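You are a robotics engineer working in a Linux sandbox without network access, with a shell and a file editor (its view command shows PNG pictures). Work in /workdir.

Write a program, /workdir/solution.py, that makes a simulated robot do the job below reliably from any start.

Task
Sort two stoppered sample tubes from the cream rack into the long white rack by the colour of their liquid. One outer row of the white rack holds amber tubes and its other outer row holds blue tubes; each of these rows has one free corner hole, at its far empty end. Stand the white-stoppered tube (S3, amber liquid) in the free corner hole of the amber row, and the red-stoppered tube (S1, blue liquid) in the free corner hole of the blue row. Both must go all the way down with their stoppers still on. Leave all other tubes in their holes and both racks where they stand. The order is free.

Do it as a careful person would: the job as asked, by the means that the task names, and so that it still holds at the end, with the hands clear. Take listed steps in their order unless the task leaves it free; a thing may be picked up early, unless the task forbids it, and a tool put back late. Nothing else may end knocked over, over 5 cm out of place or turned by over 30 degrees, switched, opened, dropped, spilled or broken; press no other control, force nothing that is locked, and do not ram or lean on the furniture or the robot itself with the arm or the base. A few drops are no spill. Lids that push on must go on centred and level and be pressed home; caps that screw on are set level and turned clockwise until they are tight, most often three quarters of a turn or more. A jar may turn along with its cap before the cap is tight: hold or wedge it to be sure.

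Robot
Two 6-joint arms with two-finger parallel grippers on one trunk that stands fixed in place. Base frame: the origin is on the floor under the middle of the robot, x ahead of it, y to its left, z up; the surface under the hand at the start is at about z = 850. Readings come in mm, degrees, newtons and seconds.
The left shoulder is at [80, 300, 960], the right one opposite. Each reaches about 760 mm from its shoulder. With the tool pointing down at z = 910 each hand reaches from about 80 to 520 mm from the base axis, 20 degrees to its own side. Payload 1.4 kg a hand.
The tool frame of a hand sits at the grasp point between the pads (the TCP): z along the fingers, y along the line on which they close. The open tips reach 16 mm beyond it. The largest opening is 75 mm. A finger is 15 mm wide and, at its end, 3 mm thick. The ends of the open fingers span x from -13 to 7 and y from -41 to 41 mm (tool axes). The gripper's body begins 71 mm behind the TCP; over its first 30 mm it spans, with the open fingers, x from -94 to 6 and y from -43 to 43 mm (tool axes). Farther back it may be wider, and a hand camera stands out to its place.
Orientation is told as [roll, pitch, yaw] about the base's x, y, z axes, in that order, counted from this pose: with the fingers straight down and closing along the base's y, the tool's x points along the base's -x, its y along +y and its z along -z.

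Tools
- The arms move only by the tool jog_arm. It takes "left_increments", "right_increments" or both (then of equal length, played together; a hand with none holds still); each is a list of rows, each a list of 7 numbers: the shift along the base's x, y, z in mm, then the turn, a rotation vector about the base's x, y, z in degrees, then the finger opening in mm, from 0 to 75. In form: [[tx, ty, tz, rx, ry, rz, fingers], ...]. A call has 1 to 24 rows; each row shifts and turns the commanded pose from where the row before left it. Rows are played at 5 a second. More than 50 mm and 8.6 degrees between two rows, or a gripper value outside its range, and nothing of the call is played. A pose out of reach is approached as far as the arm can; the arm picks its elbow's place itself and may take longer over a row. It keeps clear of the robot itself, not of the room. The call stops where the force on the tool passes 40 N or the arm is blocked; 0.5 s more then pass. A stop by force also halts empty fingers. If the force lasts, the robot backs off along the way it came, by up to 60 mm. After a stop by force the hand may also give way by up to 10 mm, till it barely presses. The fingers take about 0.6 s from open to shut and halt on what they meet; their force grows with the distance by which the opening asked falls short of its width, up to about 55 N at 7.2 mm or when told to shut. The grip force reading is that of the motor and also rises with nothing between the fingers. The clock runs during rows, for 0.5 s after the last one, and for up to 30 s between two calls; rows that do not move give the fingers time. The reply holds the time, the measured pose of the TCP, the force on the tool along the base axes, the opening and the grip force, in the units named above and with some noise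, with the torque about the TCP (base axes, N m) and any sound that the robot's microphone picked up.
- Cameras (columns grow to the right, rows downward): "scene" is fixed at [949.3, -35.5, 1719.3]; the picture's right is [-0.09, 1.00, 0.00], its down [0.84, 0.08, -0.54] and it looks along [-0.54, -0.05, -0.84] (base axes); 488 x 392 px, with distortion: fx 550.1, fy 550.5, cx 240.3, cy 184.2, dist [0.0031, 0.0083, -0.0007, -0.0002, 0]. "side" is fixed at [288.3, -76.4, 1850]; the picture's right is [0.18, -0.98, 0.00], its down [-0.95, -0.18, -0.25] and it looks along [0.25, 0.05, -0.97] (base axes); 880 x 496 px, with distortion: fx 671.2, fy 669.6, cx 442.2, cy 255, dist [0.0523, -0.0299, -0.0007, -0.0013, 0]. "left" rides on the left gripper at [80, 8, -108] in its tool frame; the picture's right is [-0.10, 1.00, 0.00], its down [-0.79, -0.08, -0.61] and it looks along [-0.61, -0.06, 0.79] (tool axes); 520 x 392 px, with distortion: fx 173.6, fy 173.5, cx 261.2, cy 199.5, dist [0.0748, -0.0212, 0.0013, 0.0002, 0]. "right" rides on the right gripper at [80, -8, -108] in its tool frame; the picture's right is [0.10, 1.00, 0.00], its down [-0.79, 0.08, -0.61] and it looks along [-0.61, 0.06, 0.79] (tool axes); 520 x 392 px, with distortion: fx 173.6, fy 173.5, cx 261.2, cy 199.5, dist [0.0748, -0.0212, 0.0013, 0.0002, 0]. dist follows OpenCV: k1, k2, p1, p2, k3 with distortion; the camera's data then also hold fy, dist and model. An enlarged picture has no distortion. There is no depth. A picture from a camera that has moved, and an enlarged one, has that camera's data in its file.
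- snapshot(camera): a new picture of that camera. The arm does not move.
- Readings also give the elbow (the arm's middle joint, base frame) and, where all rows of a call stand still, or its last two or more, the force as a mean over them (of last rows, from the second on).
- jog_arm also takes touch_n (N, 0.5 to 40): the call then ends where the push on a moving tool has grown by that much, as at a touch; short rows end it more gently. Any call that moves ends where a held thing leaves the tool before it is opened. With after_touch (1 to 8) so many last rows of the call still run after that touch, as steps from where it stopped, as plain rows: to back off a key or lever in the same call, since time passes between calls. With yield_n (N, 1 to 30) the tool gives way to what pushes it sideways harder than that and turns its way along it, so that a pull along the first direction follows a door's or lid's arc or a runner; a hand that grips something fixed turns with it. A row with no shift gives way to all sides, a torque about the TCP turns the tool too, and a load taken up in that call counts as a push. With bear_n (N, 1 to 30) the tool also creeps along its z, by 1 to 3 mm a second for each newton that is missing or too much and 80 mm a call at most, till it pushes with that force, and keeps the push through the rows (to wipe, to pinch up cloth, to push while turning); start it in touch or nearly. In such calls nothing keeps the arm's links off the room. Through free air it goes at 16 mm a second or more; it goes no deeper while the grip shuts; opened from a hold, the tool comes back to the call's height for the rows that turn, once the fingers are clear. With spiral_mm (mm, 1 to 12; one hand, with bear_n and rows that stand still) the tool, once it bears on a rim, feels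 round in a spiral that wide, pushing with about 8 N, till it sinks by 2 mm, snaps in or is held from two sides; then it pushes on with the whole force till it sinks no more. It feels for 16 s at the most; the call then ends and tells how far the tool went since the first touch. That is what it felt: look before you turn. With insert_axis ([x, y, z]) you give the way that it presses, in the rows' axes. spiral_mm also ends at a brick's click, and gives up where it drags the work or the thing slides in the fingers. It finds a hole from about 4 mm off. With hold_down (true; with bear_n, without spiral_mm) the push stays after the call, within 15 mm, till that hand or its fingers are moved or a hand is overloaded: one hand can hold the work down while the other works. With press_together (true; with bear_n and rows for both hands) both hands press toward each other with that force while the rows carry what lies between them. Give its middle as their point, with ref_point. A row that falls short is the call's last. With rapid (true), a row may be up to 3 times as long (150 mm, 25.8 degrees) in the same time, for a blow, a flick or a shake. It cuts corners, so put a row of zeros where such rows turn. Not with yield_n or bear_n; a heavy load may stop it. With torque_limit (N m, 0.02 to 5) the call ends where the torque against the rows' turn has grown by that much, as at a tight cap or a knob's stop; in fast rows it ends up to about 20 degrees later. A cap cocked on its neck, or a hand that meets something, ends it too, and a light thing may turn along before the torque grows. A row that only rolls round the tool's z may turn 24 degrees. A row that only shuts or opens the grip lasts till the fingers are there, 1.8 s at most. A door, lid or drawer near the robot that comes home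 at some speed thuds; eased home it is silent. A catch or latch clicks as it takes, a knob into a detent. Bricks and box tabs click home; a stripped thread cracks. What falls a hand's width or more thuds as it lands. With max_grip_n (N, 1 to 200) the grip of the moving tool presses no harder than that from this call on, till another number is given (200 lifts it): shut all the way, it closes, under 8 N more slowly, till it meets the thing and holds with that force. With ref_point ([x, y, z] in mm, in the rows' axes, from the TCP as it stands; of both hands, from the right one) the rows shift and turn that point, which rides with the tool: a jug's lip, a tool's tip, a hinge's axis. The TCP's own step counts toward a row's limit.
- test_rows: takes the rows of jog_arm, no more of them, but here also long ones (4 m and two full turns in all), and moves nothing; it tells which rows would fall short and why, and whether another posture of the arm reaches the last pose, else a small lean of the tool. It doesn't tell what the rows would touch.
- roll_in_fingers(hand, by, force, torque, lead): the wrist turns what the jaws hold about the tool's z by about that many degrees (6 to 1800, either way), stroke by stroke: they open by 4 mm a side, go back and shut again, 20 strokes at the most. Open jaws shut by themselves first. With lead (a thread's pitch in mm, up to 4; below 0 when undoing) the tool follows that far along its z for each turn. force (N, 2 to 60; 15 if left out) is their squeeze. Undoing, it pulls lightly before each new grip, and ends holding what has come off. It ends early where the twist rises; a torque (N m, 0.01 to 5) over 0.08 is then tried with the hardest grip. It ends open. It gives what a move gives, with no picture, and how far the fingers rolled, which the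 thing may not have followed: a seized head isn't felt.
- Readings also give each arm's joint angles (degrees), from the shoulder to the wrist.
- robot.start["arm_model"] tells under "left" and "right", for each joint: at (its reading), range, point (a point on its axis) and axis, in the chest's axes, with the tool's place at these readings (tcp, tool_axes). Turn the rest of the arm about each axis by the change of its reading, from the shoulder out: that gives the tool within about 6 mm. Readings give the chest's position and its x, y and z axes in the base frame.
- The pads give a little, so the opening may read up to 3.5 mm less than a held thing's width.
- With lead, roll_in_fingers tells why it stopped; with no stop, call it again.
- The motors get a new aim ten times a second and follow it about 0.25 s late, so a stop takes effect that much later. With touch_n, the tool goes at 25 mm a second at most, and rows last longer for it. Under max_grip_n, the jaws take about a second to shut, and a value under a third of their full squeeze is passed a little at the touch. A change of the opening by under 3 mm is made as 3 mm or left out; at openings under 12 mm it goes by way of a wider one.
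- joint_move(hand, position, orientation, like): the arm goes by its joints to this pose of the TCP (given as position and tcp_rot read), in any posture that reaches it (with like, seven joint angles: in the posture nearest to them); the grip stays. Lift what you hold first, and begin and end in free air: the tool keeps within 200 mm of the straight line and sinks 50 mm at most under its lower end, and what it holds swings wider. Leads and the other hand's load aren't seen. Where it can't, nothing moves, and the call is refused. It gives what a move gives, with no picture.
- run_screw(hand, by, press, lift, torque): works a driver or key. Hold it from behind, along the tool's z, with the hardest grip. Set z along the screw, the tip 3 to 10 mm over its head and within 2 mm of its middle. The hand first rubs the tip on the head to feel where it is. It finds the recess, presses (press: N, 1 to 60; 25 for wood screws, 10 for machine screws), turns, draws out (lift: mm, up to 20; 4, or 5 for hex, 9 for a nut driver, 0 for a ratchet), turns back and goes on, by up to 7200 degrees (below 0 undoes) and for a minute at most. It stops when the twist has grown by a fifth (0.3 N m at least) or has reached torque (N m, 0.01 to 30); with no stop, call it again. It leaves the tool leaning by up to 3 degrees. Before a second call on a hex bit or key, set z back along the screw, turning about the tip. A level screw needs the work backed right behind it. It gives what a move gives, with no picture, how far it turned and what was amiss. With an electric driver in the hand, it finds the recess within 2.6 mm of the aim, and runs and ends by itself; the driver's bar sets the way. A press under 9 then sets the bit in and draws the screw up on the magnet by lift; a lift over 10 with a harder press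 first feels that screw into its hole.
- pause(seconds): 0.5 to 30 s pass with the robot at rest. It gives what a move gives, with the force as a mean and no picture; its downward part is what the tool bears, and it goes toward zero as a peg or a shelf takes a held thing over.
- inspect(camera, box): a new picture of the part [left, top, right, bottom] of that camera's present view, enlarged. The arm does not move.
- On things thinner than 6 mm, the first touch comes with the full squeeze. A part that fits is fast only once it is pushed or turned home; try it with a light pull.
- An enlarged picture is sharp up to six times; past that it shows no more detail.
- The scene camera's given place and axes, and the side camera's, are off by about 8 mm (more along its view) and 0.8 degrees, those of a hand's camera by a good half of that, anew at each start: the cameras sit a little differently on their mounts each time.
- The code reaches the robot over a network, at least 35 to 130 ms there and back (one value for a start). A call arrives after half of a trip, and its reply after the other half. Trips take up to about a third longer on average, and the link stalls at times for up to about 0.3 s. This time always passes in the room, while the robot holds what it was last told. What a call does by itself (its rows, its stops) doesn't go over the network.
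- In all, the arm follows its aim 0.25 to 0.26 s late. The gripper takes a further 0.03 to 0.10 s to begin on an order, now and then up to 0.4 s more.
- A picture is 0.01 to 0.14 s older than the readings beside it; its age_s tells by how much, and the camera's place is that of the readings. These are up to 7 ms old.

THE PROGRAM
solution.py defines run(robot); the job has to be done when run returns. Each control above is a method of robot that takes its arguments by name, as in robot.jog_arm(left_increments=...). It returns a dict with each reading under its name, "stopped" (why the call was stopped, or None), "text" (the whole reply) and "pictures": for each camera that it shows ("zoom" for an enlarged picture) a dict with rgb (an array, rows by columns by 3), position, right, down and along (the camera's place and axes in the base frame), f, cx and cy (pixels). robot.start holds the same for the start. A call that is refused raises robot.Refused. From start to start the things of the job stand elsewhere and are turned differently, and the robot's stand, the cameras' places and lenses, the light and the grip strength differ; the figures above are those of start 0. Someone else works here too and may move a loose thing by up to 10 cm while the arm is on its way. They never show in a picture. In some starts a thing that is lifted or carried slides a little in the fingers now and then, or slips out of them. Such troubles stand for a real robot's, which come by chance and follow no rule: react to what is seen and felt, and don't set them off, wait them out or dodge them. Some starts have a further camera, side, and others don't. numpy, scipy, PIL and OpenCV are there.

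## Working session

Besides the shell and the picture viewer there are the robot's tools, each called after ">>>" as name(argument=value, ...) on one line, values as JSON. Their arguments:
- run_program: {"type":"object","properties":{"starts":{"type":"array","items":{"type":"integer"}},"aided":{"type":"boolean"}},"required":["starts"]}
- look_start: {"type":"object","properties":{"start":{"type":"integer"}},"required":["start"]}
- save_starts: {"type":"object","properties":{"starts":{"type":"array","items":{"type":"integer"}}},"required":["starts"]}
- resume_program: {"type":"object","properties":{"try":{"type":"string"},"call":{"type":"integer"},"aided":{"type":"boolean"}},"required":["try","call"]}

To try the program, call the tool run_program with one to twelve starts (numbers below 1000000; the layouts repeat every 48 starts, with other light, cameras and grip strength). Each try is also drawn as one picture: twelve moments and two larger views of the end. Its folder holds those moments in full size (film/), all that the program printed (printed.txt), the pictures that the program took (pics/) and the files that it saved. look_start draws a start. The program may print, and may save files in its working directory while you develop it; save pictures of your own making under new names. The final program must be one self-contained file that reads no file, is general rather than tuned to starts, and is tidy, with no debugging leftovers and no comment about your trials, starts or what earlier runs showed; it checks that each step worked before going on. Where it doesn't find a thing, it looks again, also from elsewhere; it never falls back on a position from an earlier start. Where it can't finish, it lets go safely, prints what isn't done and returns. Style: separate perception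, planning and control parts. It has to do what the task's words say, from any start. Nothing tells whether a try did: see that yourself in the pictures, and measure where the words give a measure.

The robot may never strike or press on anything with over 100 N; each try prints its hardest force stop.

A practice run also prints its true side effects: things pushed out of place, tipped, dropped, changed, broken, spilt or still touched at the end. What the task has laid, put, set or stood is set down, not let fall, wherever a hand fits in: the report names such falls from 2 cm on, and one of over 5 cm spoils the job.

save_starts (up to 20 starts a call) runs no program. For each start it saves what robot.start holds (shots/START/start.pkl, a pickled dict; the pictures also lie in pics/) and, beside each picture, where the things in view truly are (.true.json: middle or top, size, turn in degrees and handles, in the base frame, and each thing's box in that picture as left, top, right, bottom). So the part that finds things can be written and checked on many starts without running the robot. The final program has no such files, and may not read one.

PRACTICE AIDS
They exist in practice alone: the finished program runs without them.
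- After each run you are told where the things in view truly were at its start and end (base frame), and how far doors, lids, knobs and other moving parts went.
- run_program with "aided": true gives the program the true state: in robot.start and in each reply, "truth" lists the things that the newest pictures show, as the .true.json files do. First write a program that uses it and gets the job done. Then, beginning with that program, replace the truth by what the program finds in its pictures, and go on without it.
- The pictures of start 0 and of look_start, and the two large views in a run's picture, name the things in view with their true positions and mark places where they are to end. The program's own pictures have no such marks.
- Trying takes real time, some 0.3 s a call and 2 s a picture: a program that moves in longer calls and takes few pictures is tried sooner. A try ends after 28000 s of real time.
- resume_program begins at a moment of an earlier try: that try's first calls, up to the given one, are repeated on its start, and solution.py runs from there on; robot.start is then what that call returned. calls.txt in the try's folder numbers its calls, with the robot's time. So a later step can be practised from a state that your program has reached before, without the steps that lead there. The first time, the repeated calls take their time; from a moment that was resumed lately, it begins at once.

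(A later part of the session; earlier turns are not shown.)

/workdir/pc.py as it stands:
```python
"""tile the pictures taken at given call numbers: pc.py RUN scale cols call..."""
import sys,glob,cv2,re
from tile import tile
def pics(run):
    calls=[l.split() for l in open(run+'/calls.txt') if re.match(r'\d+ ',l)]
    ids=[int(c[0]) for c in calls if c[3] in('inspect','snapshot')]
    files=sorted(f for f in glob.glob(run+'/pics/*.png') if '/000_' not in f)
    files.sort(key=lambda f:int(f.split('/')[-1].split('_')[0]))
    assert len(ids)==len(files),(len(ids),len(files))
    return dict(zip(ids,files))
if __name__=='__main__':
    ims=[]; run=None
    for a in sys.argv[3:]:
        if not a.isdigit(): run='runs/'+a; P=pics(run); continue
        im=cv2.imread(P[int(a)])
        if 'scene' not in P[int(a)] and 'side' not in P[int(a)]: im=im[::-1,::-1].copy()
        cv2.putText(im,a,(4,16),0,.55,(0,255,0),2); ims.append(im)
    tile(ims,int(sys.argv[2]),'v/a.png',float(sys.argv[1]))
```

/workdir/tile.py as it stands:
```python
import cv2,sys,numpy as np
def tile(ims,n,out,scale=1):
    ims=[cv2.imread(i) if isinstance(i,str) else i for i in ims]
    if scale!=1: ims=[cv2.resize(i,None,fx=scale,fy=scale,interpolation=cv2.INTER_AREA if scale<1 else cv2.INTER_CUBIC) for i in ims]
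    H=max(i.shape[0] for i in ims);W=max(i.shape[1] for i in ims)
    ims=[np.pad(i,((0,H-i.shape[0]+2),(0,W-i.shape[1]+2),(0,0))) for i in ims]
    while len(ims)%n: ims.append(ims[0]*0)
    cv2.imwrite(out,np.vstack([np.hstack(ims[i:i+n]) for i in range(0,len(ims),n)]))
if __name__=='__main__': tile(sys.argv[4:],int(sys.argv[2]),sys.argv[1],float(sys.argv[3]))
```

```bash
cd /workdir && cat src/a_geometry.py src/d_kinematics.py; grep -n "class TubeFit" -A95 src/c_perception.py
```

```text
"""Moves two stoppered tubes from the cream rack to their corner holes in the white rack.

Parts: geometry, object models, perception, planning, control, and the job itself.
Lengths are in mm; angles are in radians unless a name or a comment says degrees.
"""
import contextlib
import itertools
from collections import namedtuple

import cv2
import numpy as np
from scipy import fft, ndimage, optimize
from scipy.spatial.transform import Rotation

# ----------------------------------------------------------------------------- geometry

UP = np.array([0.0, 0.0, 1.0])
TOOL_DOWN = np.diag([-1.0, 1.0, -1.0])


def unit(v):
    v = np.asarray(v, float)
    return v / np.maximum(np.linalg.norm(v, axis=-1, keepdims=True), 1e-12)


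def turn(vector):
    """Rotation matrix of a rotation vector."""
    return cv2.Rodrigues(np.asarray(vector, float).reshape(3, 1))[0]


def turn_vector(matrix):
    return Rotation.from_matrix(matrix).as_rotvec()


def turn_onto(a, b):
    """The smallest rotation that takes direction a to direction b."""
    axis = np.cross(a, b)
    return turn(unit(axis) * np.arctan2(np.linalg.norm(axis), np.dot(a, b)))


def frame(rotation=None, origin=(0, 0, 0)):
    """A 4 x 4 pose."""
    pose = np.eye(4)
    if rotation is not None:
        u, _, vt = np.linalg.svd(rotation)
        pose[:3, :3] = u @ vt
    pose[:3, 3] = origin
    return pose


def inverse(pose):
    return frame(pose[:3, :3].T, -pose[:3, :3].T @ pose[:3, 3])


def apply(pose, points):
    return np.asarray(points, float) @ pose[:3, :3].T + pose[:3, 3]


def nudge(step, centre=(0, 0, 0)):
    """The motion that turns by step[3:] about centre and shifts by step[:3]."""
    pose = np.eye(4)
    pose[:3, :3] = turn(step[3:])
    pose[:3, 3] = centre - pose[:3, :3] @ centre + step[:3]
    return pose


def difference(a, b):
    """Shift and rotation vector that take pose b to pose a."""
    return np.r_[a[:3, 3] - b[:3, 3], turn_vector(a[:3, :3] @ b[:3, :3].T)]


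def tool_rotation(pitch, yaw, roll=0.0):
    """Tool axes for angles in degrees; pitch 0 points down and pitch 90 ahead."""
    return Rotation.from_euler("xyz", [roll, -pitch, yaw], degrees=True).as_matrix() @ TOOL_DOWN


# ----------------------------------------------------------------------------- planning

STRAIGHTEST_ELBOW = np.radians(20.0)
LEAST_SPARE = 3.0       # with less reach to spare, an arm sways and can't be steered finely
GRIP_POINT = np.array([FINGER_EDGE, 0.0, 13.5])     # where a held tube crosses the fingers' lower edge
PAD_LEVEL = 80.0        # about where the pads hold a tube, over its bottom
PICK_OPENING, RELEASE_OPENING = 29.0, 26.0
MOST_DROP = 45.0        # where the hand doesn't fit in farther, a tube slides the rest of the way down
TRAVEL_Z = TABLE_Z + 265.0      # a hand at this height carries a tube over everything in the racks


class Chain:
    """Kinematics of one arm, from the model that the robot gives."""

    def __init__(self, start, hand):
        model = start["arm_model"][hand]
        chest = frame(np.array(start["chest axes"]).T, start["chest position"])
        self.used = [i for i, (low, high) in enumerate(model["range"]) if high > low]
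        self.home = np.radians(model["at"])[self.used]
        self.limits = np.radians(model["range"])[self.used]
        self.points = apply(chest, model["point"])[self.used]
        self.axes = unit(np.array(model["axis"])[self.used] @ chest[:3, :3].T)
        self.tool = chest @ frame(np.array(model["tool_axes"]).T, model["tcp"])
        self.base = self.points[0] * (1, 1, 0)
        shoulder, elbow, wrist, _, hand_joint = self.points[1:]
        hub = hand_joint + self.axes[5] * ((self.points[4] - hand_joint) @ self.axes[5])
        self.hub = apply(inverse(self.tool), hub)       # where the last two axes meet
        self.link = np.linalg.norm(hub - wrist)
        self.span = np.linalg.norm(elbow - shoulder) + np.linalg.norm(wrist - elbow) - 3.5

    def forward(self, joints):
        """The tool's pose, the Jacobian, and a point on each joint's axis."""
        pose, points, axes = np.eye(4), np.empty((6, 3)), np.empty((6, 3))
        for i, angle in enumerate(joints - self.home):
            points[i], axes[i] = apply(pose, self.points[i]), pose[:3, :3] @ self.axes[i]
            pose = pose @ nudge(np.r_[0, 0, 0, self.axes[i] * angle], self.points[i])
        pose = pose @ self.tool
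        return pose, np.r_[np.cross(axes, pose[:3, 3] - points).T, axes.T], points

    def pose(self, joints):
        return self.forward(joints)[0]

    def solve(self, pose, joints, by_wrist=False):
        """Joint angles for a pose, from a first guess, and how far (mm) they fall short of it.

        By the wrist, the first joint stays as it is and the tool turns about the vertical instead.
        """
        weights = np.array([1.0, 1.0, 1.0, 200.0, 200.0, 0.0 if by_wrist else 200.0])
        low, high = self.limits.T + [[0.03], [-0.03]]
        low[2] = STRAIGHTEST_ELBOW
        for _ in range(40):
            reached, jacobian, _ = self.forward(joints)
            error = difference(pose, reached) * weights
            if np.abs(error).max() < 0.02:
                break
            jacobian = jacobian * weights[:, None]
            jacobian[:, 0] *= not by_wrist
            step = np.linalg.solve(jacobian.T @ jacobian + 4 * np.eye(6), jacobian.T @ error)
            moved = np.clip(joints + step * min(1, 0.4 / np.abs(step).max()), low, high)
            if np.abs(moved - joints).max() < 1e-5:
                break
            joints = moved
        return joints, np.linalg.norm(error)

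    def spare_reach(self, pose):
        """How much farther the wrist could be from the shoulder than it is in this pose."""
        hub = apply(pose, self.hub)
        outward = unit((hub - self.base) * (1, 1, 0))
        normal = np.cross(UP, outward)
        wrist = hub - self.link * unit(pose[:3, 2] - normal * (pose[:3, 2] @ normal))
        offset = self.points[1] - self.base
        return self.span - np.linalg.norm(wrist - self.base - np.hypot(*offset[:2]) * outward - offset[2] * UP)

    def within_reach(self, pose, spare=20.0):
        """The pose, drawn toward the arm's upright axis as far as that is needed."""
        inward = unit((self.base - pose[:3, 3]) * (1, 1, 0))
        for _ in range(6):
            pose = frame(None, inward * max(spare - self.spare_reach(pose), 0)) @ pose
        return pose

    def can_take(self, pose):
        """Whether the joints' ranges allow this pose, or the nearest one in reach."""
        guess = np.r_[np.radians(self.bearing(pose[:3, 3])), self.home[1:3], 0.0, self.home[4:]]
        return self.solve(self.within_reach(pose), guess)[1] < 1.0

    def bearing(self, point):
        """Direction (degrees) of a point from the arm's upright axis."""
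        return np.degrees(np.arctan2(point[1] - self.base[1], point[0] - self.base[0]))

    def sweep(self, a, b, shift=25.0, swing=5.0):
        """Poses from a (left out) to b, on an arc round the arm's upright axis."""
        spins = [nudge(np.r_[0, 0, 0, np.radians(self.bearing(pose[:3, 3])) * UP], self.base) for pose in (a, b)]
        near, far = inverse(spins[0]) @ a, inverse(spins[1]) @ b
        whole, local = difference(b, a), difference(far, near)
        spin = turn_vector(spins[1][:3, :3] @ spins[0][:3, :3].T)
        count = int(np.ceil(max(np.linalg.norm(whole[:3]) / shift, np.degrees(np.linalg.norm(whole[3:])) / swing, 1)))
        return [nudge(np.r_[0, 0, 0, spin * t], self.base) @ spins[0] @ nudge(local * t, near[:3, 3]) @ near
                for t in np.arange(1, count + 1) / count]
264:class TubeFit:
265-    """Fits a stoppered tube to several pictures.
266-
267-    Each sight is a view with its camera's pose; all poses are in one frame. The spread tells how far the
268-    tube may be off along and about the axes of the pivot, a pose in that frame.
269-    """
270-
271-    def __init__(self, sights, colour, pose, pivot, spread, hidden=None):
272-        self.colour, self.start, self.pivot, self.spread = colour, pose, pivot, np.asarray(spread, float)
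273-        self.sights = []
274-        for view, camera in sights:
275-            eye = apply(inverse(pose), camera[:3, 3])
276-            edges, marks = tube_edges(eye), liquid_marks(eye)
277-            if hidden is not None:
278-                edges, marks = (part[~hidden(apply(pose, part[:, :3]), camera[:3, 3])] for part in (edges, marks))
279-            self.sights.append((view, inverse(camera), edges, marks, view.f / np.linalg.norm(eye - 50 * UP)))
280-
281-    def pose(self, step):
282-        pose = self.pivot @ nudge(step) @ inverse(self.pivot) @ self.start
283-        return frame(pose[:3, :3], pose[:3, 3])
284-
285-    def scores(self, steps, sights, blur=0.0):
286-        """How well edges and colour agree with the sights after each of these steps (blur in mm)."""
287-        spins = Rotation.from_rotvec(steps[:, 3:]).as_matrix().astype(np.float32)
288-        local = inverse(self.pivot) @ self.start
289-        edge_sum, edge_count, colour_sum, colour_count = 0.0, 0.0, 0.0, 0.0
290-        for view, to_camera, edges, marks, scale in sights:
291-            field, colours = view.field, np.ascontiguousarray(view.colours[..., self.colour])
292-            if blur:
293-                field, colours = (cv2.GaussianBlur(image, (0, 0), blur * scale) for image in (field, colours))
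294-                field *= np.sqrt(max(blur * scale, 1))
295-            points = apply(local, np.r_[edges[:, :3], marks[:, :3]]) @ spins.transpose(0, 2, 1) + steps[:, None, :3]
296-            pixels = view.pixels(apply(to_camera @ self.pivot, points))
297-            inside = view.inside(pixels)
298-            wanted = doubled(view.outline(to_camera @ self.start, edges)[1])
299-            edge_sum += ((sample(field, pixels[:, :len(edges)]) * wanted).sum(-1) * inside[:, :len(edges)]).sum(1)
300-            colour_sum += sample(colours, pixels[:, len(edges):]) @ marks[:, 3]
301-            edge_count += inside[:, :len(edges)].sum(1).mean()
302-            colour_count += (inside[:, len(edges):] @ (marks[:, 3] > 0).astype(float)).mean()
303-        return edge_sum / max(edge_count, 30), colour_sum / max(colour_count, 15)
304-
305-    def merit(self, steps, blur=0.0):
306-        edges, colour = self.scores(steps, self.sights, blur)
307-        return edges + 0.4 * colour - 0.004 * ((steps / self.spread) ** 2).sum(1)
308-
309-    def refine(self, step, reaches):
310-        """Pulls the tube's edges onto those of the pictures."""
311-        prior = np.diag(1 / self.spread ** 2)
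312-        for reach in reaches:
313-            pose, rows, gaps, trust = self.pose(step), [], [], []
314-            for view, to_camera, edges, _, scale in self.sights:
315-                pixels, normals = view.outline(to_camera @ pose, edges)
316-                gap, clearness = view.nearest_edges(pixels, normals, max(reach * scale, 1.0))
317-                points = apply(to_camera @ pose, edges[:, :3])
318-                slope = np.c_[normals, -(normals * points[:, :2] / points[:, 2:]).sum(1)] * view.f / points[:, 2:]
319-                slope = slope @ (to_camera @ self.pivot)[:3, :3] / scale
320-                arms = apply(inverse(self.pivot) @ pose, edges[:, :3]) - step[:3]
321-                rows.append(np.c_[slope, np.cross(arms, slope)])
322-                gaps.append(gap / scale)
323-                trust.append(clearness / (0.3 ** 2 + (1.5 / scale) ** 2 + reach ** 2))
324-            jacobian, gaps, trust = np.vstack(rows), np.concatenate(gaps), np.concatenate(trust)
325-            change = np.zeros(6)
326-            for width in (reach, reach / 1.5, reach / 2):
327-                weights = trust / (1 + ((gaps - jacobian @ change) / width) ** 2)
328-                information = jacobian.T @ (jacobian * weights[:, None]) + prior
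329-                change = np.linalg.solve(information, jacobian.T @ (weights * gaps) - prior @ step)
330-            step = step + change
331-        return step
332-
333-    def best(self):
334-        """The tube's pose, the score of its edges in each sight, and that of its colour."""
335-        dice = np.random.default_rng(0)
336-        steps, spread = np.zeros((1, 6)), self.spread
337-        for blur, kept in ((1.6, 30), (1.0, 20), (0.6, 12), (0.4, 6)):
338-            steps = np.r_[steps, steps[dice.integers(len(steps), size=900)] + dice.normal(size=(900, 6)) * spread]
339-            steps = steps[np.argsort(-self.merit(steps, blur))[:kept]]
340-            spread = np.minimum(self.spread, blur * np.repeat([0.9, 0.016], 3))
341-        steps = np.array([self.refine(step, (1.0, 0.7, 0.5, 0.4, 0.3)) for step in (np.zeros(6), *steps)])
342-        step = steps[None, self.merit(steps).argmax()]
343-        edges = [self.scores(step, [sight])[0][0] for sight in self.sights]
344-        return self.pose(step[0]), edges, self.scores(step, self.sights)[1][0]
345-
346-
347-def hole_evidence(view, rack, pose, hole):
348-    """How much a hole seems to hold a tube, a stopper, and each colour (all about 0 to 1)."""
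349-    foot = np.r_[hole, rack.seat]
350-    eye = inverse(pose)[:3, 3]
351-    tube = pose @ frame(None, foot)
352-    side = np.cross(UP, unit((eye - foot) * (1, 1, 0)))
353-    glass = [line_samples(x * side + 62 * UP, x * side + 98 * UP, 3.0) for x in (-5.7, 5.7)]
354-    glass += [ring_samples(0, 0, TUBE_LENGTH, 5.8, 20)]
355-    stopper = tube_edges(eye - foot)
356-    leans = [frame(turn((a, b, 0))) for a, b in itertools.product(np.linspace(-0.027, 0.027, 7), repeat=2)]
357-    shapes = []
358-    for edges in (np.vstack(glass), stopper[stopper[:, 2] > 92]):
359-        outlines = (view.outline(tube @ lean, edges) for lean in leans)
```

```bash
cd /workdir && grep -n "swing" -B6 -A22 runs/053_start37/log.txt | cut -c1-200 | head -70
```

```text
37-[60] l white [0.39, 0.66] tip [-299.1 107.5 84.] lean [28.6 -10.] lead [2.3 -3.3 -3.1] w 11.9 spare 18 place [785.8 -41.3 846.5] tilt [0.1 -1.4 0.]
38-[61]  tube [77.] 0.75 moved tip [2.9 0.4 0.4] top [-0.9 1. 0.3]
39-[63]  tube [81. 77.] 0.84 moved tip [0.1 0.1 -0.1] top [-0.2 0.1 -0.1]
40-[63] held 65.6 [-10.1 0.9 81.8] z 1108 11.9 11.4
41-[66] r white [0.57, 0.75] grip pt [-224.4 -213. 230.2] pitch 63.4 lead [1.3 1.4 -5.4] w 75.0 spare 33 place [780.3 -52.6 855.9] tilt [-2.7 -1. 0.]
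42-[66] placing left 55 p86 a16 now 66 spare 19 rel 14
43:[66] >> swing
44-[70]  tube [81. 75.] 0.99 moved tip [-0.8 0.3 -0.1] top [-0.2 0. -0.1]
45-[70] held 66.0 [-9.8 0.8 81.8] z 943 11.9 11.4
46-[73]  tube [84. 79.] 0.99 moved tip [-1.3 0.1 -0.2] top [-0.5 0. -0.2]
47-[73] held 66.4 [-9.2 0.7 81.9] z 940 11.9 11.2
48-[76]  tube [81. 82.] 0.97 moved tip [-0.6 0. -0.1] top [-0.4 -0. -0.1]
49-[76] held 66.5 [-8.8 0.7 82.] z 937 11.9 11.4
50-[79]  tube [79. 79.] 0.98 moved tip [-0.1 -0. -0.] top [-0.1 0. -0.]
51-[79] held 66.5 [-8.7 0.6 82.] z 933 11.9 11.7
52-[82]  tube [80. 77.] 0.97 moved tip [1.7 -0.1 0.2] top [0.9 -0. 0.2]
53-[82] held 66.1 [-9.7 0.8 81.8] z 930 11.9 11.5
54-[85]  tube [83. 73.] 0.97 moved tip [0. 0. 0.] top [0.1 -0. 0.]
55-[85] held 66.1 [-9.8 0.8 81.8] z 926 11.9 11.2
56-[88]  tube [83. 75.] 0.95 moved tip [0.1 -0.1 0.] top [0.1 0. 0.]
57-[88] held 66.1 [-9.9 0.8 81.8] z 923 11.9 10.5
58-[91]  tube [82. 75.] 0.95 moved tip [-0.1 0. -0.] top [0. -0. -0.]
59-[91] held 66.2 [-9.8 0.8 81.8] z 922 11.9 10.9
60-[94]  tube [83. 73.] 0.99 moved tip [-0.4 0.1 0.1] top [0.6 0. 0.1]
61-[94] held 66.7 [-10.3 0.8 81.5] z 921 11.9 11.0
62-[97]  tube [71. 74.] 0.98 moved tip [-5.6 -0.1 -0.1] top [0.5 0. -0.3]
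63-[97] held 70.3 [-9.7 0.7 81.2] z 917 11.9 11.5
64-[100]  tube [59. 71.] 0.99 moved tip [-2.9 -0.1 -0.9] top [-0.4 0. -1.]
65-[100] held 71.7 [-8.8 0.6 82.] z 914 11.7 10.6
```

```bash
cd /workdir && sed -n 65,125p runs/053_start37/log.txt | cut -c1-180
```

```text
[100] held 71.7 [-8.8 0.6 82.] z 914 11.7 10.6
[103]  tube [45. 67.] 0.66 moved tip [-1.2 -0.3 -0.2] top [1.1 0.1 -0.2]
[103] held 73.0 [-9.5 0.7 82.] z 909 11.7 10.2
[106]  tube [43. 57.] 0.71 moved tip [1.1 -0.1 0.2] top [1.6 0.1 0.1]
[106] held 73.3 [-11. 0.8 81.8] z 905 11.4 9.2
[109]  tube [44. 50.] 0.85 moved tip [-1.3 0.2 -0.5] top [-0.5 0.1 -0.5]
[109] held 73.8 [-10.3 0.6 82.1] z 901 11.4 9.3
[112]  tube [36. 53.] 0.81 moved tip [-0.1 -0.7 -0.2] top [0.9 -0.1 -0.2]
[113]  tube [58.] 0.83 moved tip [2.7 -1.4 -2.9] top [-0.3 0. -2.9]
[115]  tube [40. 54.] 0.77 moved tip [0.1 0.2 0.1] top [0. 0.1 0.1]
[115] held 72.1 [-10.5 0.6 85.3] z 899 11.4 8.7
[118]  tube [36. 49.] 0.83 moved tip [1.1 -0.3 -0.] top [1.4 -0.1 -0.]
[119]  tube [55.] 0.84 moved tip [-0.7 -0.1 0.4] top [1.8 -0.3 0.3]
[121]  tube [38. 52.] 0.82 moved tip [0.4 0. 0.] top [0.8 0.1 0.]
[121] held 73.7 [-12.6 1. 84.6] z 896 11.4 9.3
[124]  tube [33. 44.] 0.75 moved tip [1. -0.4 0.5] top [0.7 -0. 0.5]
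[125]  tube [53.] 0.76 moved tip [-1.5 -0.8 0.] top [0.3 -0. 0.]
[127]  tube [33. 45.] 0.84 moved tip [4.1 -0.1 1.] top [1.5 0. 1.]
[127] TROUBLE the tube doesn't show between the fingers None
[135] models [0.91]
[135] search side cream None (array([620.2, 195.7, 852.5]), array([0.4, -0.2, 0.4]))
[137] models [0.79, 0.69, 0.58, 0.64]
[137] search side white None (array([783.1, -43.9, 855.5]), array([0.4, -0.2, 0.2]))
[137] >> place
[140] l white [0.36, 0.58, 0.58] tip [-311.2 112.9 77.4] lean [35.3 -11.1] lead [2.3 -3.6 -3.4] w 11.4 spare 20 place [786.5 -40.7 846.7] tilt [0.1 -1.4 0.]
[141]  tube [55.] 0.86 moved tip [6.3 -1.6 1.7] top [0.1 0.1 1.5]
[143]  tube [28. 55.] 0.97 moved tip [-1.5 0.7 -0.1] top [-0.4 0.4 -0.1]
[143] TROUBLE the tube doesn't show between the fingers None
[147] models [0.91]
[147] search side cream None (array([620.2, 195.7, 852.5]), array([0.4, -0.2, 0.4]))
[149] models [0.79, 0.69, 0.58, 0.64]
[149] search side white None (array([783. , -43.9, 855.6]), array([0.4, -0.2, 0.2]))
[149] >> place
[152] l white [0.35, 0.57, 0.58] tip [-306.1 106.5 72.3] lean [32.7 -8.9] lead [2.3 -3.4 -3.9] w 11.4 spare 23 place [786.6 -40.7 846.9] tilt [0. -1.5 0.]
[153]  tube [57.] 0.92 moved tip [3.1 0.2 0.3] top [0.7 -0. 0.3]
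[155]  tube [35. 53.] 0.95 moved tip [-1.9 0.4 -0.2] top [-0.2 0.2 -0.2]
[155] TROUBLE the tube doesn't show between the fingers None
[159] models [0.91]
[159] search side cream None (array([620.2, 195.7, 852.6]), array([0.4, -0.2, 0.4]))
[161] models [0.79, 0.69, 0.58, 0.64]
[161] search side white None (array([783.1, -43.9, 855.5]), array([0.4, -0.2, 0.2]))
[161] >> place
[164] l white [0.35, 0.59, 0.59] tip [-299.7 106.7 75.8] lean [31.5 -8.9] lead [2.6 -3.7 -3.8] w 11.4 spare 18 place [786.3 -40.5 846.8] tilt [0.1 -1.4 0.]
[165]  tube [56.] 0.9 moved tip [-0.1 0. 0.] top [0.1 0. 0.]
[167]  tube [27. 55.] 0.95 moved tip [-1.7 0.4 -0.2] top [-0.3 0.2 -0.2]
[167] TROUBLE the tube doesn't show between the fingers None
[171] models [0.9]
[171] search side cream None (array([620.2, 195.7, 852.5]), array([0.4, -0.2, 0.4]))
[173] models [0.79, 0.69, 0.57, 0.64]
[173] search side white None (array([783.1, -43.9, 855.5]), array([0.3, -0.2, 0.2]))
[173] >> place
[176] l white [0.36, 0.58, 0.58] tip [-303.9 105.8 73.1] lean [31.9 -9.] lead [1.9 -3.6 -3.9] w 11.4 spare 20 place [787.4 -38.8 846.9] tilt [0. -1.4 0.]
[177]  tube [58.] 0.9 moved tip [0.4 -0. -0.1] top [-0.1 -0. -0.1]
[179]  tube [33. 53.] 0.93 moved tip [-2.3 0.3 -0.1] top [-0.3 0.1 -0.1]
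[179] TROUBLE the tube doesn't show between the fingers None
[181] real 427
```

```bash
cd /workdir && grep -n "swing" runs/053_start5/log.txt | head; grep -n TROUBLE runs/053_start5/log.txt | head -3
```

```text
43:[69] >> swing
72:[112] << swing None
201:[328] >> swing
225:[367] >> swing
269:[436] >> swing
78:[122] TROUBLE the right camera doesn't see the white rack where it should be [0.22, 0.19, 0.19]
82:[129] TROUBLE the right camera doesn't see the white rack where it should be [0.28]
86:[138] TROUBLE the right camera doesn't see the white rack where it should be [0.39, 0.3, 0.19, 0.2, 0.44]
```

```bash
cd /workdir && python pc.py 0.55 4 053_start37 93 94 102 103 111 112 141 142 && ls runs/053_start37/pics | sed -n 60,66p
```

```text
067_zoom.png
069_zoom.json
069_zoom.png
071_zoom.json
071_zoom.png
074_left.json
074_left.png
```

View /workdir/v/a.png

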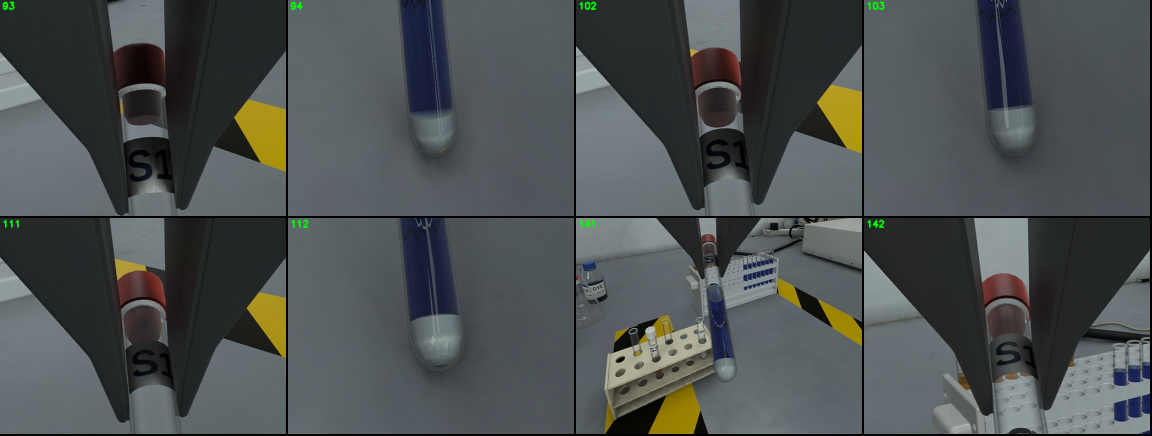

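```bash
cd /workdir && cat t14.py | head -30; cat pc.py; cat ed.py; grep -n "mount" runs/053_start37/log.txt runs/053_start5/log.txt; sed -n 1,75p src/c_perception.py
```

```text
from dev import *
from pc import pics
import collections,sys
def load(f):
    d=json.load(open(f[:-4]+'.json')); d['rgb']=cv2.imread(f)[:,:,::-1]; return View(d)
if __name__=='__main__':
  white=white_rack(); P=pics('runs/020_start2')
  for calls,place,tilt in (([39,44,46,48,50,52,56,60,64,70,76,82,88,138,140,322,327,329,394],(618.4,-3.3,857.2),(2.1,2.4,0)),([421,426,428,430,434,438,442,452,462,470,476,482,499],(606.9,-3.4,860.3),(2.1,4.2,0))):
    acc=collections.defaultdict(list)
    for c in calls:
        v=load(P[c]); cam=frame(turn(np.radians(tilt))@v.pose[:3,:3],v.pose[:3,3])
        pose,sc=fit_rack(v,white,inverse(cam)@frame(None,place),0.12)
        if sc<0.7: print(c,'bad',sc); continue
        eye=inverse(pose)[:3,3]
        for i in range(4):
            for j in range(15):
                x,y=white.holes[i,j]; E=ring_samples(x,y,103,6.5,40); E=E[~white.hidden(E[:,:3],eye)]
                if len(E)<36: continue
                px,n=v.outline(pose,E)
                if not v.inside(px).all(): continue
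                scale=v.f/apply(pose,(x,y,103))[2]
                if scale<1.3: continue
                g,cl=v.nearest_edges(px,n,1.5*scale)
                J=np.stack([((v.pixels(apply(pose,E[:,:3]+d))-px)*n).sum(1) for d in (np.array([1.,0,0]),np.array([0,1.,0]),(E[:,:3]-(x,y,103))/6.5)],1)
                w=cl.copy(); s=np.zeros(3)
                for _ in range(5):
                    s=np.linalg.solve(J.T@(J*w[:,None])+1e-2*np.eye(3),J.T@(w*g)); w=cl/(1+((g-J@s)/.7)**2)
                if cl.mean()>.5: acc[i,j].append(s)
    print('----')
    for j in range(15):
"""tile the pictures taken at given call numbers: pc.py RUN scale cols call..."""
import sys,glob,cv2,re
from tile import tile
def pics(run):
    calls=[l.split() for l in open(run+'/calls.txt') if re.match(r'\d+ ',l)]
    ids=[int(c[0]) for c in calls if c[3] in('inspect','snapshot')]
    files=sorted(f for f in glob.glob(run+'/pics/*.png') if '/000_' not in f)
    files.sort(key=lambda f:int(f.split('/')[-1].split('_')[0]))
    assert len(ids)==len(files),(len(ids),len(files))
    return dict(zip(ids,files))
if __name__=='__main__':
    ims=[]; run=None
    for a in sys.argv[3:]:
        if not a.isdigit(): run='runs/'+a; P=pics(run); continue
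        im=cv2.imread(P[int(a)])
        if 'scene' not in P[int(a)] and 'side' not in P[int(a)]: im=im[::-1,::-1].copy()
        cv2.putText(im,a,(4,16),0,.55,(0,255,0),2); ims.append(im)
    tile(ims,int(sys.argv[2]),'v/a.png',float(sys.argv[1]))
def sub(f,a,b):
    f='/workdir/'+(f if f.endswith('.py') else __import__('glob').glob(f'/workdir/src/{f}_*.py')[0][9:])
    s=open(f).read(); assert s.count(a)==1,(f,s.count(a),a); open(f,'w').write(s.replace(a,b))
def between(f,a,b,new):
    f='/workdir/'+(f if f.endswith('.py') else __import__('glob').glob(f'/workdir/src/{f}_*.py')[0][9:])
    s=open(f).read(); assert s.count(a)==1,(f,s.count(a),a); i=s.index(a); j=s.index(b,i+1) if b else len(s); open(f,'w').write(s[:i]+new+s[j:])
runs/053_start37/log.txt:1:[3] mount left True [81.7 8. -110.8]
runs/053_start37/log.txt:2:[6] mount right True [85.9 -5.1 -108.7]
runs/053_start5/log.txt:1:[3] mount left True [83.2 5.6 -112.1]
runs/053_start5/log.txt:2:[6] mount right True [81. -3.7 -103.5]


# ----------------------------------------------------------------------------- perception

GOOD_FIT, FAIR_FIT, WEAK_FIT = 0.6, 0.45, 0.25      # least scores of a rack: searched for, expected, followed


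def ramp(value, low, high):
    return np.clip((value - low) / (high - low), 0, 1)


def sample(image, pixels):
    """Values of an image at any array of (u, v) places; zero outside it."""
    flat = np.asarray(pixels, np.float32).reshape(-1, 2)
    padded = np.zeros((-(-max(len(flat), 1) // 1024) * 1024, 2), np.float32)
    padded[:len(flat)] = np.clip(flat, -1e4, 1e4)
    values = cv2.remap(image, padded.reshape(-1, 1024, 2), None, cv2.INTER_LINEAR)
    return values.reshape((-1,) + image.shape[2:])[:len(flat)].reshape(pixels.shape[:-1] + image.shape[2:])


def log_gradients(rgb, blur):
    image = np.log(cv2.GaussianBlur(rgb.astype(np.float32), (0, 0), blur) + 25)
    return [cv2.Sobel(image, cv2.CV_32F, dx, 1 - dx) * (blur / 8) for dx in (1, 0)]


def orientation_field(gx, gy):
    """Edge direction as (cos 2a, sin 2a), of length near one on any clear edge, dark or light."""
    xx, yy, xy = (gx * gx).sum(-1), (gy * gy).sum(-1), (gx * gy).sum(-1)
    return np.dstack([xx - yy, 2 * xy]) / (xx + yy + 0.018 ** 2)[..., None]


class View:
    """One picture without distortion, with the pose that its camera is said to have."""

    def __init__(self, picture):
        self.rgb = np.ascontiguousarray(picture["rgb"])
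        self.size = np.array(self.rgb.shape[1::-1])
        self.f = float(picture["f"])
        self.centre = np.array([picture["cx"], picture["cy"]], float)
        self.pose = frame(np.c_[picture["right"], picture["down"], picture["along"]], picture["position"])
        if "dist" in picture:
            matrix = np.array([[self.f, 0, self.centre[0]], [0, picture["fy"], self.centre[1]], [0, 0, 1]])
            wanted = matrix.copy()
            wanted[1, 1] = self.f
            self.rgb = cv2.undistort(self.rgb, matrix, np.array(picture["dist"], float), None, wanted)
        self.gx, self.gy = log_gradients(self.rgb, 0.9)
        self.field = orientation_field(self.gx, self.gy)
        red, green, blue = np.moveaxis(np.log(cv2.GaussianBlur(self.rgb.astype(np.float32), (0, 0), 0.7) + 12), -1, 0)
        red -= np.clip(np.median(red - green), -0.2, 0.2)       # most things in view are grey: this is the cast
        blue -= np.clip(np.median(blue - green), -0.05, 0.1)
        self.colours = np.dstack([
            ramp(blue - np.maximum(red, green), 0.15, 0.45),
            ramp(red - green, 0.22, 0.38) * ramp(green - blue, 0.12, 0.3),
            ramp(red - green, 0.5, 0.8) * ramp(green - blue, 0.4, 0.2)])

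    def pixels(self, points):
        """Where points, given in the camera's frame, lie in the picture."""
        return self.centre + self.f * points[..., :2] / np.maximum(points[..., 2:], 1e-3)

    def inside(self, pixels, margin=3):
        return ((pixels >= margin) & (pixels <= self.size - 1 - margin)).all(-1)

    def outline(self, pose, edges):
        """Pixels and unit normals of edge samples of a thing with this pose in the camera's frame."""
        points = apply(pose, edges[:, :3])
        pixels = self.pixels(points)
        along = unit(self.pixels(points + 0.1 * edges[:, 3:] @ pose[:3, :3].T) - pixels)
        return pixels, along[:, ::-1] * (-1, 1)

    def nearest_edges(self, pixels, normals, reach):
        """For each pixel, how far along its normal the best edge lies, and that edge's clearness (0 to 1)."""
        steps = np.linspace(-reach - 0.7, reach + 0.7, 2 * int(np.ceil(reach * 1.4)) + 3)
        places = pixels[:, None] + steps[:, None] * normals[:, None]
        gx, gy = sample(self.gx, places), sample(self.gy, places)
        nx, ny = normals[:, None, :1], normals[:, None, 1:]
```

```bash
cd /workdir && sed -n 40,100p runs/053_start5/log.txt | grep -v "  tube" | cut -c1-200; echo ...; sed -n 195,290p runs/053_start5/log.txt | cut -c1-160 | grep -v "  tube"
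```

```text
[66] held 78.7 [-13.1 -5.5 87.3] z 1102 11.2 7.4
[69] l white [0.57, 0.98] grip pt [-226.5 201.1 237.8] pitch 60.8 lead [1.2 -1.9 -4.3] w 75.0 spare 18 place [788.8 -148. 842.2] tilt [0.7 -1.7 0.]
[69] placing right 46 p86 a0 now 79 spare 20 rel 7
[69] >> swing
[73] held 77.3 [-13.3 -5.6 87.8] z 943 11.2 7.7
[76] held 75.9 [-12.9 -5.5 88.5] z 938 11.2 7.5
[79] held 75.2 [-12.3 -5.3 88.8] z 934 11.2 7.5
[82] held 75.1 [-12.2 -5.3 88.8] z 930 11.2 6.7
[85] held 74.7 [-12.9 -5.6 88.7] z 926 11.2 7.2
[88] held 74.6 [-13.1 -5.7 88.6] z 922 11.2 7.2
[91] held 75.3 [-13.6 -5.8 88.3] z 920 11.2 7.1
[94] held 78.3 [-13.2 -5.7 87.8] z 916 11.2 7.7
[97] held 80.8 [-13.2 -5.7 87.5] z 912 11.2 7.7
[100] held 82.0 [-13.5 -5.7 87.2] z 908 11.2 7.9
[103] held 83.4 [-13.1 -5.5 86.5] z 903 11.2 7.1
[106] held 84.7 [-13.6 -5.7 85.8] z 901 11.4 7.7
[109] held 85.9 [-13.6 -5.7 85.4] z 900 11.2 8.0
[112] held 88.6 [-15.6 -6.7 84.9] z 914 11.2 7.5
[112] << swing None
[115] r white [0.38, 0.94] tip [-329.6 -125.4 90.3] lean [42.9 16.2] lead [2.3 1.6 -5.] w 11.2 spare 18 place [786.1 -160. 845.6] tilt [-0.3 -2.8 0.]
[115] >> align
[117] r white [0.85] tip [-158.5 -64.3 71.3] lean [24.1 9.3] lead [2.5 1.8 -5.7] w 11.2 spare 21 
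[119] held 90.0 [-15.3 -6.6 84.6] z 1100 11.2 7.6
[122] TROUBLE the right camera doesn't see the white rack where it should be [0.22, 0.19, 0.19]
[127]  tri True pad moved [-4.9 -4.1 -1.6] lean [1.3 0.5] pitch 90.1 tip [-10.1 -3.1 45.2] lean [2.2 0.9] lead [0.5 3.9 -7.5] w 11.2 spare 14
[129] TROUBLE the right camera doesn't see the white rack where it should be [0.28]
[134]  tri True pad moved [-0.2 -0.3 -0.3] lean [0.1 -0.1] pitch 90.0 tip [2. -1.8 39.8] lean [-0.7 -0.4] lead [1.2 2. -11.8] w 11.2 spare 17
[138] TROUBLE the right camera doesn't see the white rack where it should be [0.39, 0.3, 0.19, 0.2, 0.44]
[143]  tri True pad moved [-0.1 0. -0.9] lean [0.2 0.] pitch 90.3 tip [0.7 -1.1 23.9] lean [-0. 0.2] lead [0.5 3.2 -10.2] w 11.2 spare 20
[143] << align None
[143] placing right 39 p90 a0 now 90 spare 25 rel 3
[149]  tri True pad moved [0.1 0.2 -0.4] lean [0. 0.] pitch 90.6 
[156]  tri True pad moved [-0.4 0.7 -0.7] lean [0.1 0.] pitch 90.8 
[156] M -6.0 g dz -5.6 z 17.3 off [0.2 -0.3] g [0.2 -0.2] tip [0.2 -0.3] aim [0 0] in [-14.8 -6.3 88.] sp 22 [83. 78.] [31 95 80]
...
[321] r white [0.41, 0.92] tip [-360.4 -23. 85.7] lean [35.2 2.5] lead [3.7 -1.5 -4.6] w 11.4 spare 17 place [789.7 -159.5 844.5] tilt [-0.9 -2.5 0.]
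[324] held 72.5 [-9.6 -6.8 87.1] z 1108 11.4 5.5
[328] l white [0.6, 0.96] grip pt [-354.6 340.1 237.1] pitch 65.0 lead [1.4 -1.7 -5.2] w 75.0 spare 20 place [788.8 -147.9 842.4] tilt [0.7 -1.8 0.]
[328] placing right 112 p92 a0 now 72 spare 11 rel 32
[328] >> swing
[332] held 70.4 [-9.6 -6.7 87.8] z 939 11.4 5.7
[335] held 69.8 [-9.2 -6.4 88.] z 934 11.4 5.3
[338] held 69.5 [-9.1 -6.2 88.1] z 931 11.4 4.7
[341] held 67.1 [-10.1 -7. 88.3] z 927 11.4 5.3
[347] TROUBLE the tube doesn't show between the fingers None
[355] models [0.89]
[355] search side cream None (array([620.4, 95.7, 841.8]), array([0.5, 0.3, -0.]))
[357] models [0.77, 0.76, 0.74, 0.74]
[357] search side white None (array([783.4, -141.9, 846.5]), array([0.5, -0.1, 0.4]))
[357] >> place
[360] r white [0.36, 0.9] tip [-359.6 -18.6 74.3] lean [30.6 3.3] lead [3. 2.1 -4.2] w 11.4 spare 19 place [789.3 -156. 844.5] tilt [-0.8 -2.5 0.]
[363] held 66.2 [-9.7 -7. 88.8] z 1103 11.4 5.4
[367] l white [0.59, 0.97] grip pt [-364.5 342.6 244.1] pitch 65.1 lead [1.4 -2.2 -4.4] w 75.0 spare 21 place [788.7 -147.9 842.2] tilt [0.7 -1.9 0.]
[367] placing right 109 p92 a0 now 66 spare 12 rel 32
[367] >> swing
[371] held 64.3 [-9.6 -7. 89.5] z 949 11.4 5.5
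[374] held 64.6 [-9. -6.7 89.6] z 945 11.4 5.4
[377] held 64.5 [-8.8 -6.6 89.6] z 941 11.4 5.3
[380] held 64.5 [-8.9 -6.7 89.6] z 939 11.4 5.8
[383] held 64.5 [-8.9 -6.7 89.6] z 935 11.4 5.6
[386] held 64.2 [-8.6 -6.5 89.7] z 932 11.4 5.4
[389] held 63.3 [-9.4 -7.1 89.6] z 929 11.4 5.3
[392] held 63.7 [-9.5 -7.2 89.5] z 927 11.4 4.7
[395] held 67.0 [-9.2 -6.9 89.1] z 924 11.4 5.5
[398] held 68.7 [-8.8 -6.1 89.3] z 921 11.4 5.1
[401] held 69.8 [-9. -6.1 89.2] z 919 11.4 5.4
[404] held 71.4 [-8.1 -5.3 89.5] z 915 11.4 5.3
[407] held 71.6 [-8.5 -5.6 89.4] z 914 11.4 5.1
[410] held 73.0 [-8.9 -5.9 89.8] z 910 11.4 5.9
[416] TROUBLE the tube doesn't show between the fingers None
[424] models [0.89]
[424] search side cream None (array([620.4, 95.7, 841.8]), array([0.5, 0.3, -0.]))
[426] models [0.76, 0.76, 0.74, 0.74]
[426] search side white None (array([783.3, -141.9, 846.7]), array([0.4, -0.1, 0.4]))
[426] >> place
[429] r white [0.36, 0.9] tip [-367.9 -18. 73.8] lean [33.9 2.3] lead [2.7 1.9 -4.6] w 11.4 spare 19 place [789.4 -156.2 845.1] tilt [-0.8 -2.5 0.]
[432] held 72.5 [-6.1 -3.6 91.9] z 1102 11.4 5.6
[436] l white [0.6, 0.97] grip pt [-365.4 340.7 244.5] pitch 64.6 lead [1. -2.6 -5.] w 75.0 spare 20 place [789.2 -147.5 842.5] tilt [0.7 -1.9 0.]
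[436] placing right 115 p94 a0 now 72 spare 10 rel 29
[436] >> swing
[440] held 72.6 [-6. -3.5 91.8] z 946 11.4 5.1
[443] held 72.8 [-6.1 -3.6 91.7] z 943 11.4 4.7
[446] held 72.9 [-6.2 -3.7 91.7] z 939 11.4 5.3
[449] held 73.0 [-6.2 -3.7 91.6] z 935 11.4 5.5
[452] held 73.0 [-6.4 -3.9 91.7] z 932 11.4 5.9
[455] held 73.2 [-6.3 -3.8 91.6] z 927 11.4 4.9
[458] held 73.3 [-6.4 -3.9 91.5] z 923 11.4 5.6
[461] held 73.5 [-6.5 -3.9 91.4] z 919 11.4 5.3
[464] held 73.9 [-6.7 -4.2 91.2] z 914 11.4 4.9
[467] held 72.5 [-8. -5.3 90.9] z 911 11.4 5.4
```

```bash
cd /workdir && python pc.py 0.55 4 053_start5 322 323 324 331 332 340 341 343 344 345 361 362 409 410 430 431; sed -n '/^\[33[258]\]/,/^\[347\]/p' runs/053_start5/log.txt | cut -c1-150 | tail -14
```

```text
[332]  tube [67. 80.] 0.3 moved tip [3.1 -0.2 -0.2] top [-0.5 -0.1 -0.3]
[332] held 70.4 [-9.6 -6.7 87.8] z 939 11.4 5.7
[335]  tube [69. 81.] 0.28 moved tip [0.5 0. -0.1] top [-0.6 -0. -0.1]
[335] held 69.8 [-9.2 -6.4 88.] z 934 11.4 5.3
[338]  tube [68. 79.] 0.25 moved tip [0.2 -0. -0.] top [-0.3 -0. -0.]
[338] held 69.5 [-9.1 -6.2 88.1] z 931 11.4 4.7
[341]  tube [48. 83.] 0.12 moved tip [5. -0.1 0.4] top [0.8 0. 0.3]
[341] held 67.1 [-10.1 -7. 88.3] z 927 11.4 5.3
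[344]  tube [67. 81.] 0.08 moved tip [-1.3 0.1 -0.6] top [-1.3 0.3 -0.6]
[345]  tube [73.] 0.23 moved tip [-1.4 -0.2 -0.6] top [-1. 0.3 -0.6]
[347]  tube [67. 81.] 0.07 moved tip [0.1 0.3 0.] top [-0.4 0.2 0.]
```

View /workdir/v/a.png

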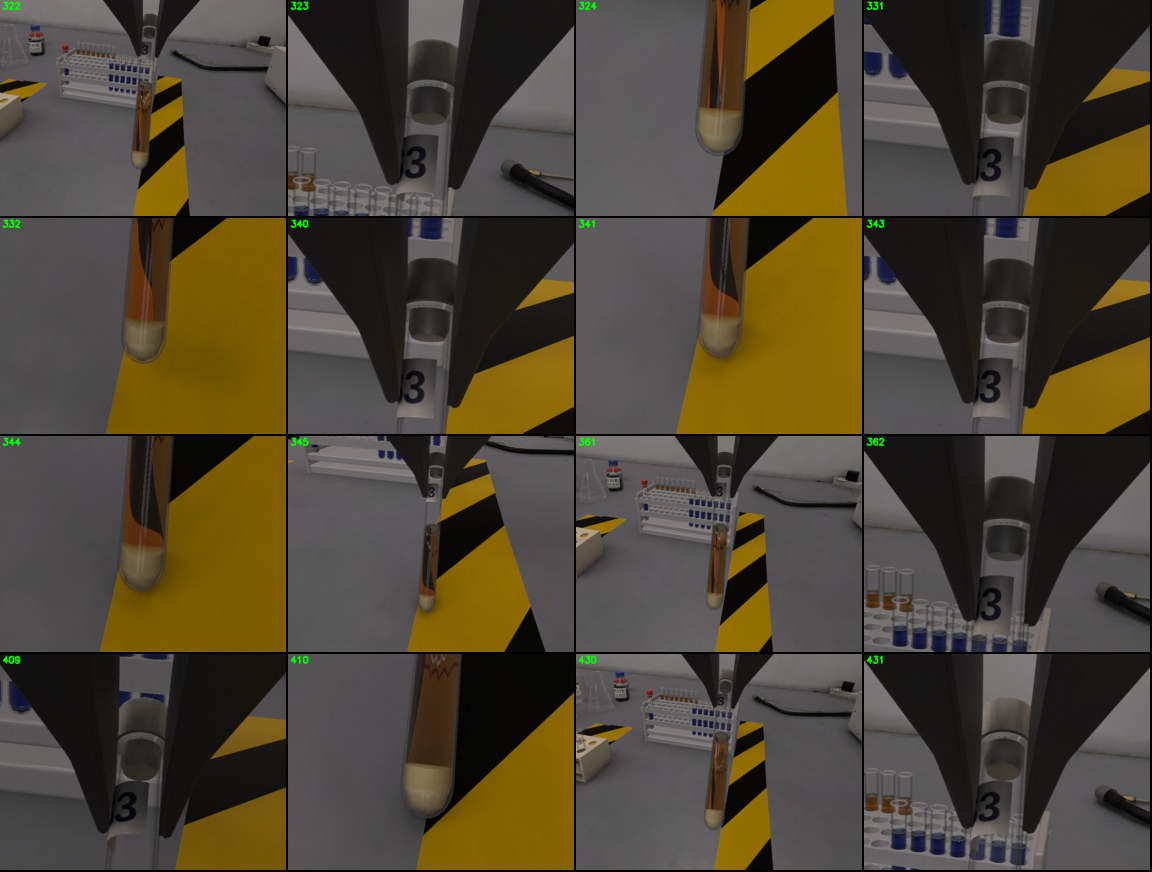

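```bash
cd /workdir && cat dev.py | head -30; grep -n "def find_mount" -A32 src/c_perception.py; grep -n "def enlarge" -A16 src/c_perception.py; grep -n "def fit_tube" -B2 -A2 src/g_hand.py | head -3; sed -n 52,62p runs/053_start37/calls.txt | cut -c1-200
```

```text
import glob,pickle,json,time,os
for _f in sorted(glob.glob('/workdir/src/[a-z]_*.py')): exec(compile(open(_f).read(),_f,'exec'))
from tile import tile
np.set_printoptions(precision=1,suppress=True,linewidth=170)
def draw(view,T,P,up=2,col=(0,0,255),im=None):
    if im is None: im=cv2.resize(view.rgb[:,:,::-1],None,fx=up,fy=up,interpolation=cv2.INTER_CUBIC)
    for u in (view.pixels(apply(T,P[:,:3]))+.5)*up-.5:
        if np.abs(u).max()<5000: cv2.circle(im,tuple((u*16).astype(int).tolist()),12,col,-1,cv2.LINE_AA,4)
    return im
def truth(s):
    for c in ('scene','side','left','right'):
        for t in json.load(open(f'/workdir/shots/{s%48}/pics/000_{c}.true.json'))['things']:
            if t['name']=='cream tube rack':
                p=np.array(t['centre']); p[2]=850; return {'cream':p,'white':p+[164.3,-240,0]}
237:def find_mount(view, mount, opening):
238-    """The camera's pose on the tool, from where the two dark fingertips show; None if they don't."""
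239-    tips = np.array([[FINGER_EDGE, side * (opening / 2 + 1.8), FINGER_REACH] for side in (-1, 1)])
240-    grey = cv2.GaussianBlur(view.rgb.max(2), (0, 0), 1.0)
241-    dark = cv2.threshold(grey, 0, 1, cv2.THRESH_BINARY_INV + cv2.THRESH_OTSU)[1]
242-    labels = cv2.connectedComponents(dark)[1]
243-    found = []
244-    for tip in tips:
245-        face = tip - list(itertools.product((0, 8, 16), (-4, 0, 4), (20, 26, 32)))
246-        columns, rows = np.clip(view.pixels(apply(inverse(mount), face)), 0, view.size - 1).astype(int).T
247-        votes = np.bincount(labels[rows, columns], minlength=2)[1:]
248-        if not votes.any():
249-            return None
250-        finger = np.argwhere(labels == votes.argmax() + 1)[:, ::-1]
251-        end, stem = view.pixels(apply(inverse(mount), [tip, tip - (0, 0, 10)]))
252-        height = finger @ unit(end - stem)
253-        found.append(finger[height > height.max() - 2.5].mean(0))
254-
255-    def misses(origin):
256-        return (view.pixels(apply(inverse(frame(mount[:3, :3], origin)), tips)) - found).ravel()
257-
258-    fit = optimize.least_squares(misses, mount[:3, 3])
259-    if np.abs(fit.fun).max() > 0.008 * view.f or np.linalg.norm(fit.x - mount[:3, 3]) > 16:
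260-        return None
261-    return frame(mount[:3, :3], fit.x)
262-
263-
264-class TubeFit:
265-    """Fits a stoppered tube to several pictures.
266-
267-    Each sight is a view with its camera's pose; all poses are in one frame. The spread tells how far the
268-    tube may be off along and about the axes of the pivot, a pose in that frame.
269-    """
399:def enlarge(robot, camera, lens, points, margin=8.0):
400-    """An enlarged picture of points that are given in the camera's frame; lens is any whole view of that camera."""
401-    pixels = np.clip(lens.pixels(points), 0, lens.size)
402-    low, high = pixels.min(0) - margin, pixels.max(0) + margin
403-    half = lens.size / 2 * np.clip(((high - low) / lens.size).max(), 1 / 6, 1)
404-    middle = np.clip((low + high) / 2, half, lens.size - half)
405-    box = [*map(float, middle - half), *map(float, middle + half)]
406-    return View(robot.inspect(camera=camera, box=box)["pictures"]["zoom"])
407-
408-
409-def best_model(view, models, pose, swing):
410-    """Fits each model of a rack, either way round if there are several: the best score, its model and its pose."""
411-    ways = [pose @ frame(turn(half_turns * np.pi * UP)) for half_turns in range(len(models))]
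412-    fits = [(rack, *fit_rack(view, rack, way, swing)) for rack, way in itertools.product(models, ways)]
413-    rack, pose, score = max(fits, key=lambda fit: fit[2])
414-    return score, rack, pose
415-
100-        return self.follow(self.zoom(points) if len(points) else self.snapshot(), rack, least)
101-
102:    def fit_tube(self, parts, spread):
52 83.8 s jog_arm
53 83.8 s inspect
54 85.8 s jog_arm
55 85.9 s inspect
56 87.9 s jog_arm
57 88.0 s inspect
58 92.0 s jog_arm
59 92.1 s snapshot
60 94.6 s inspect
61 94.8 s inspect
62 95.0 s inspect
```

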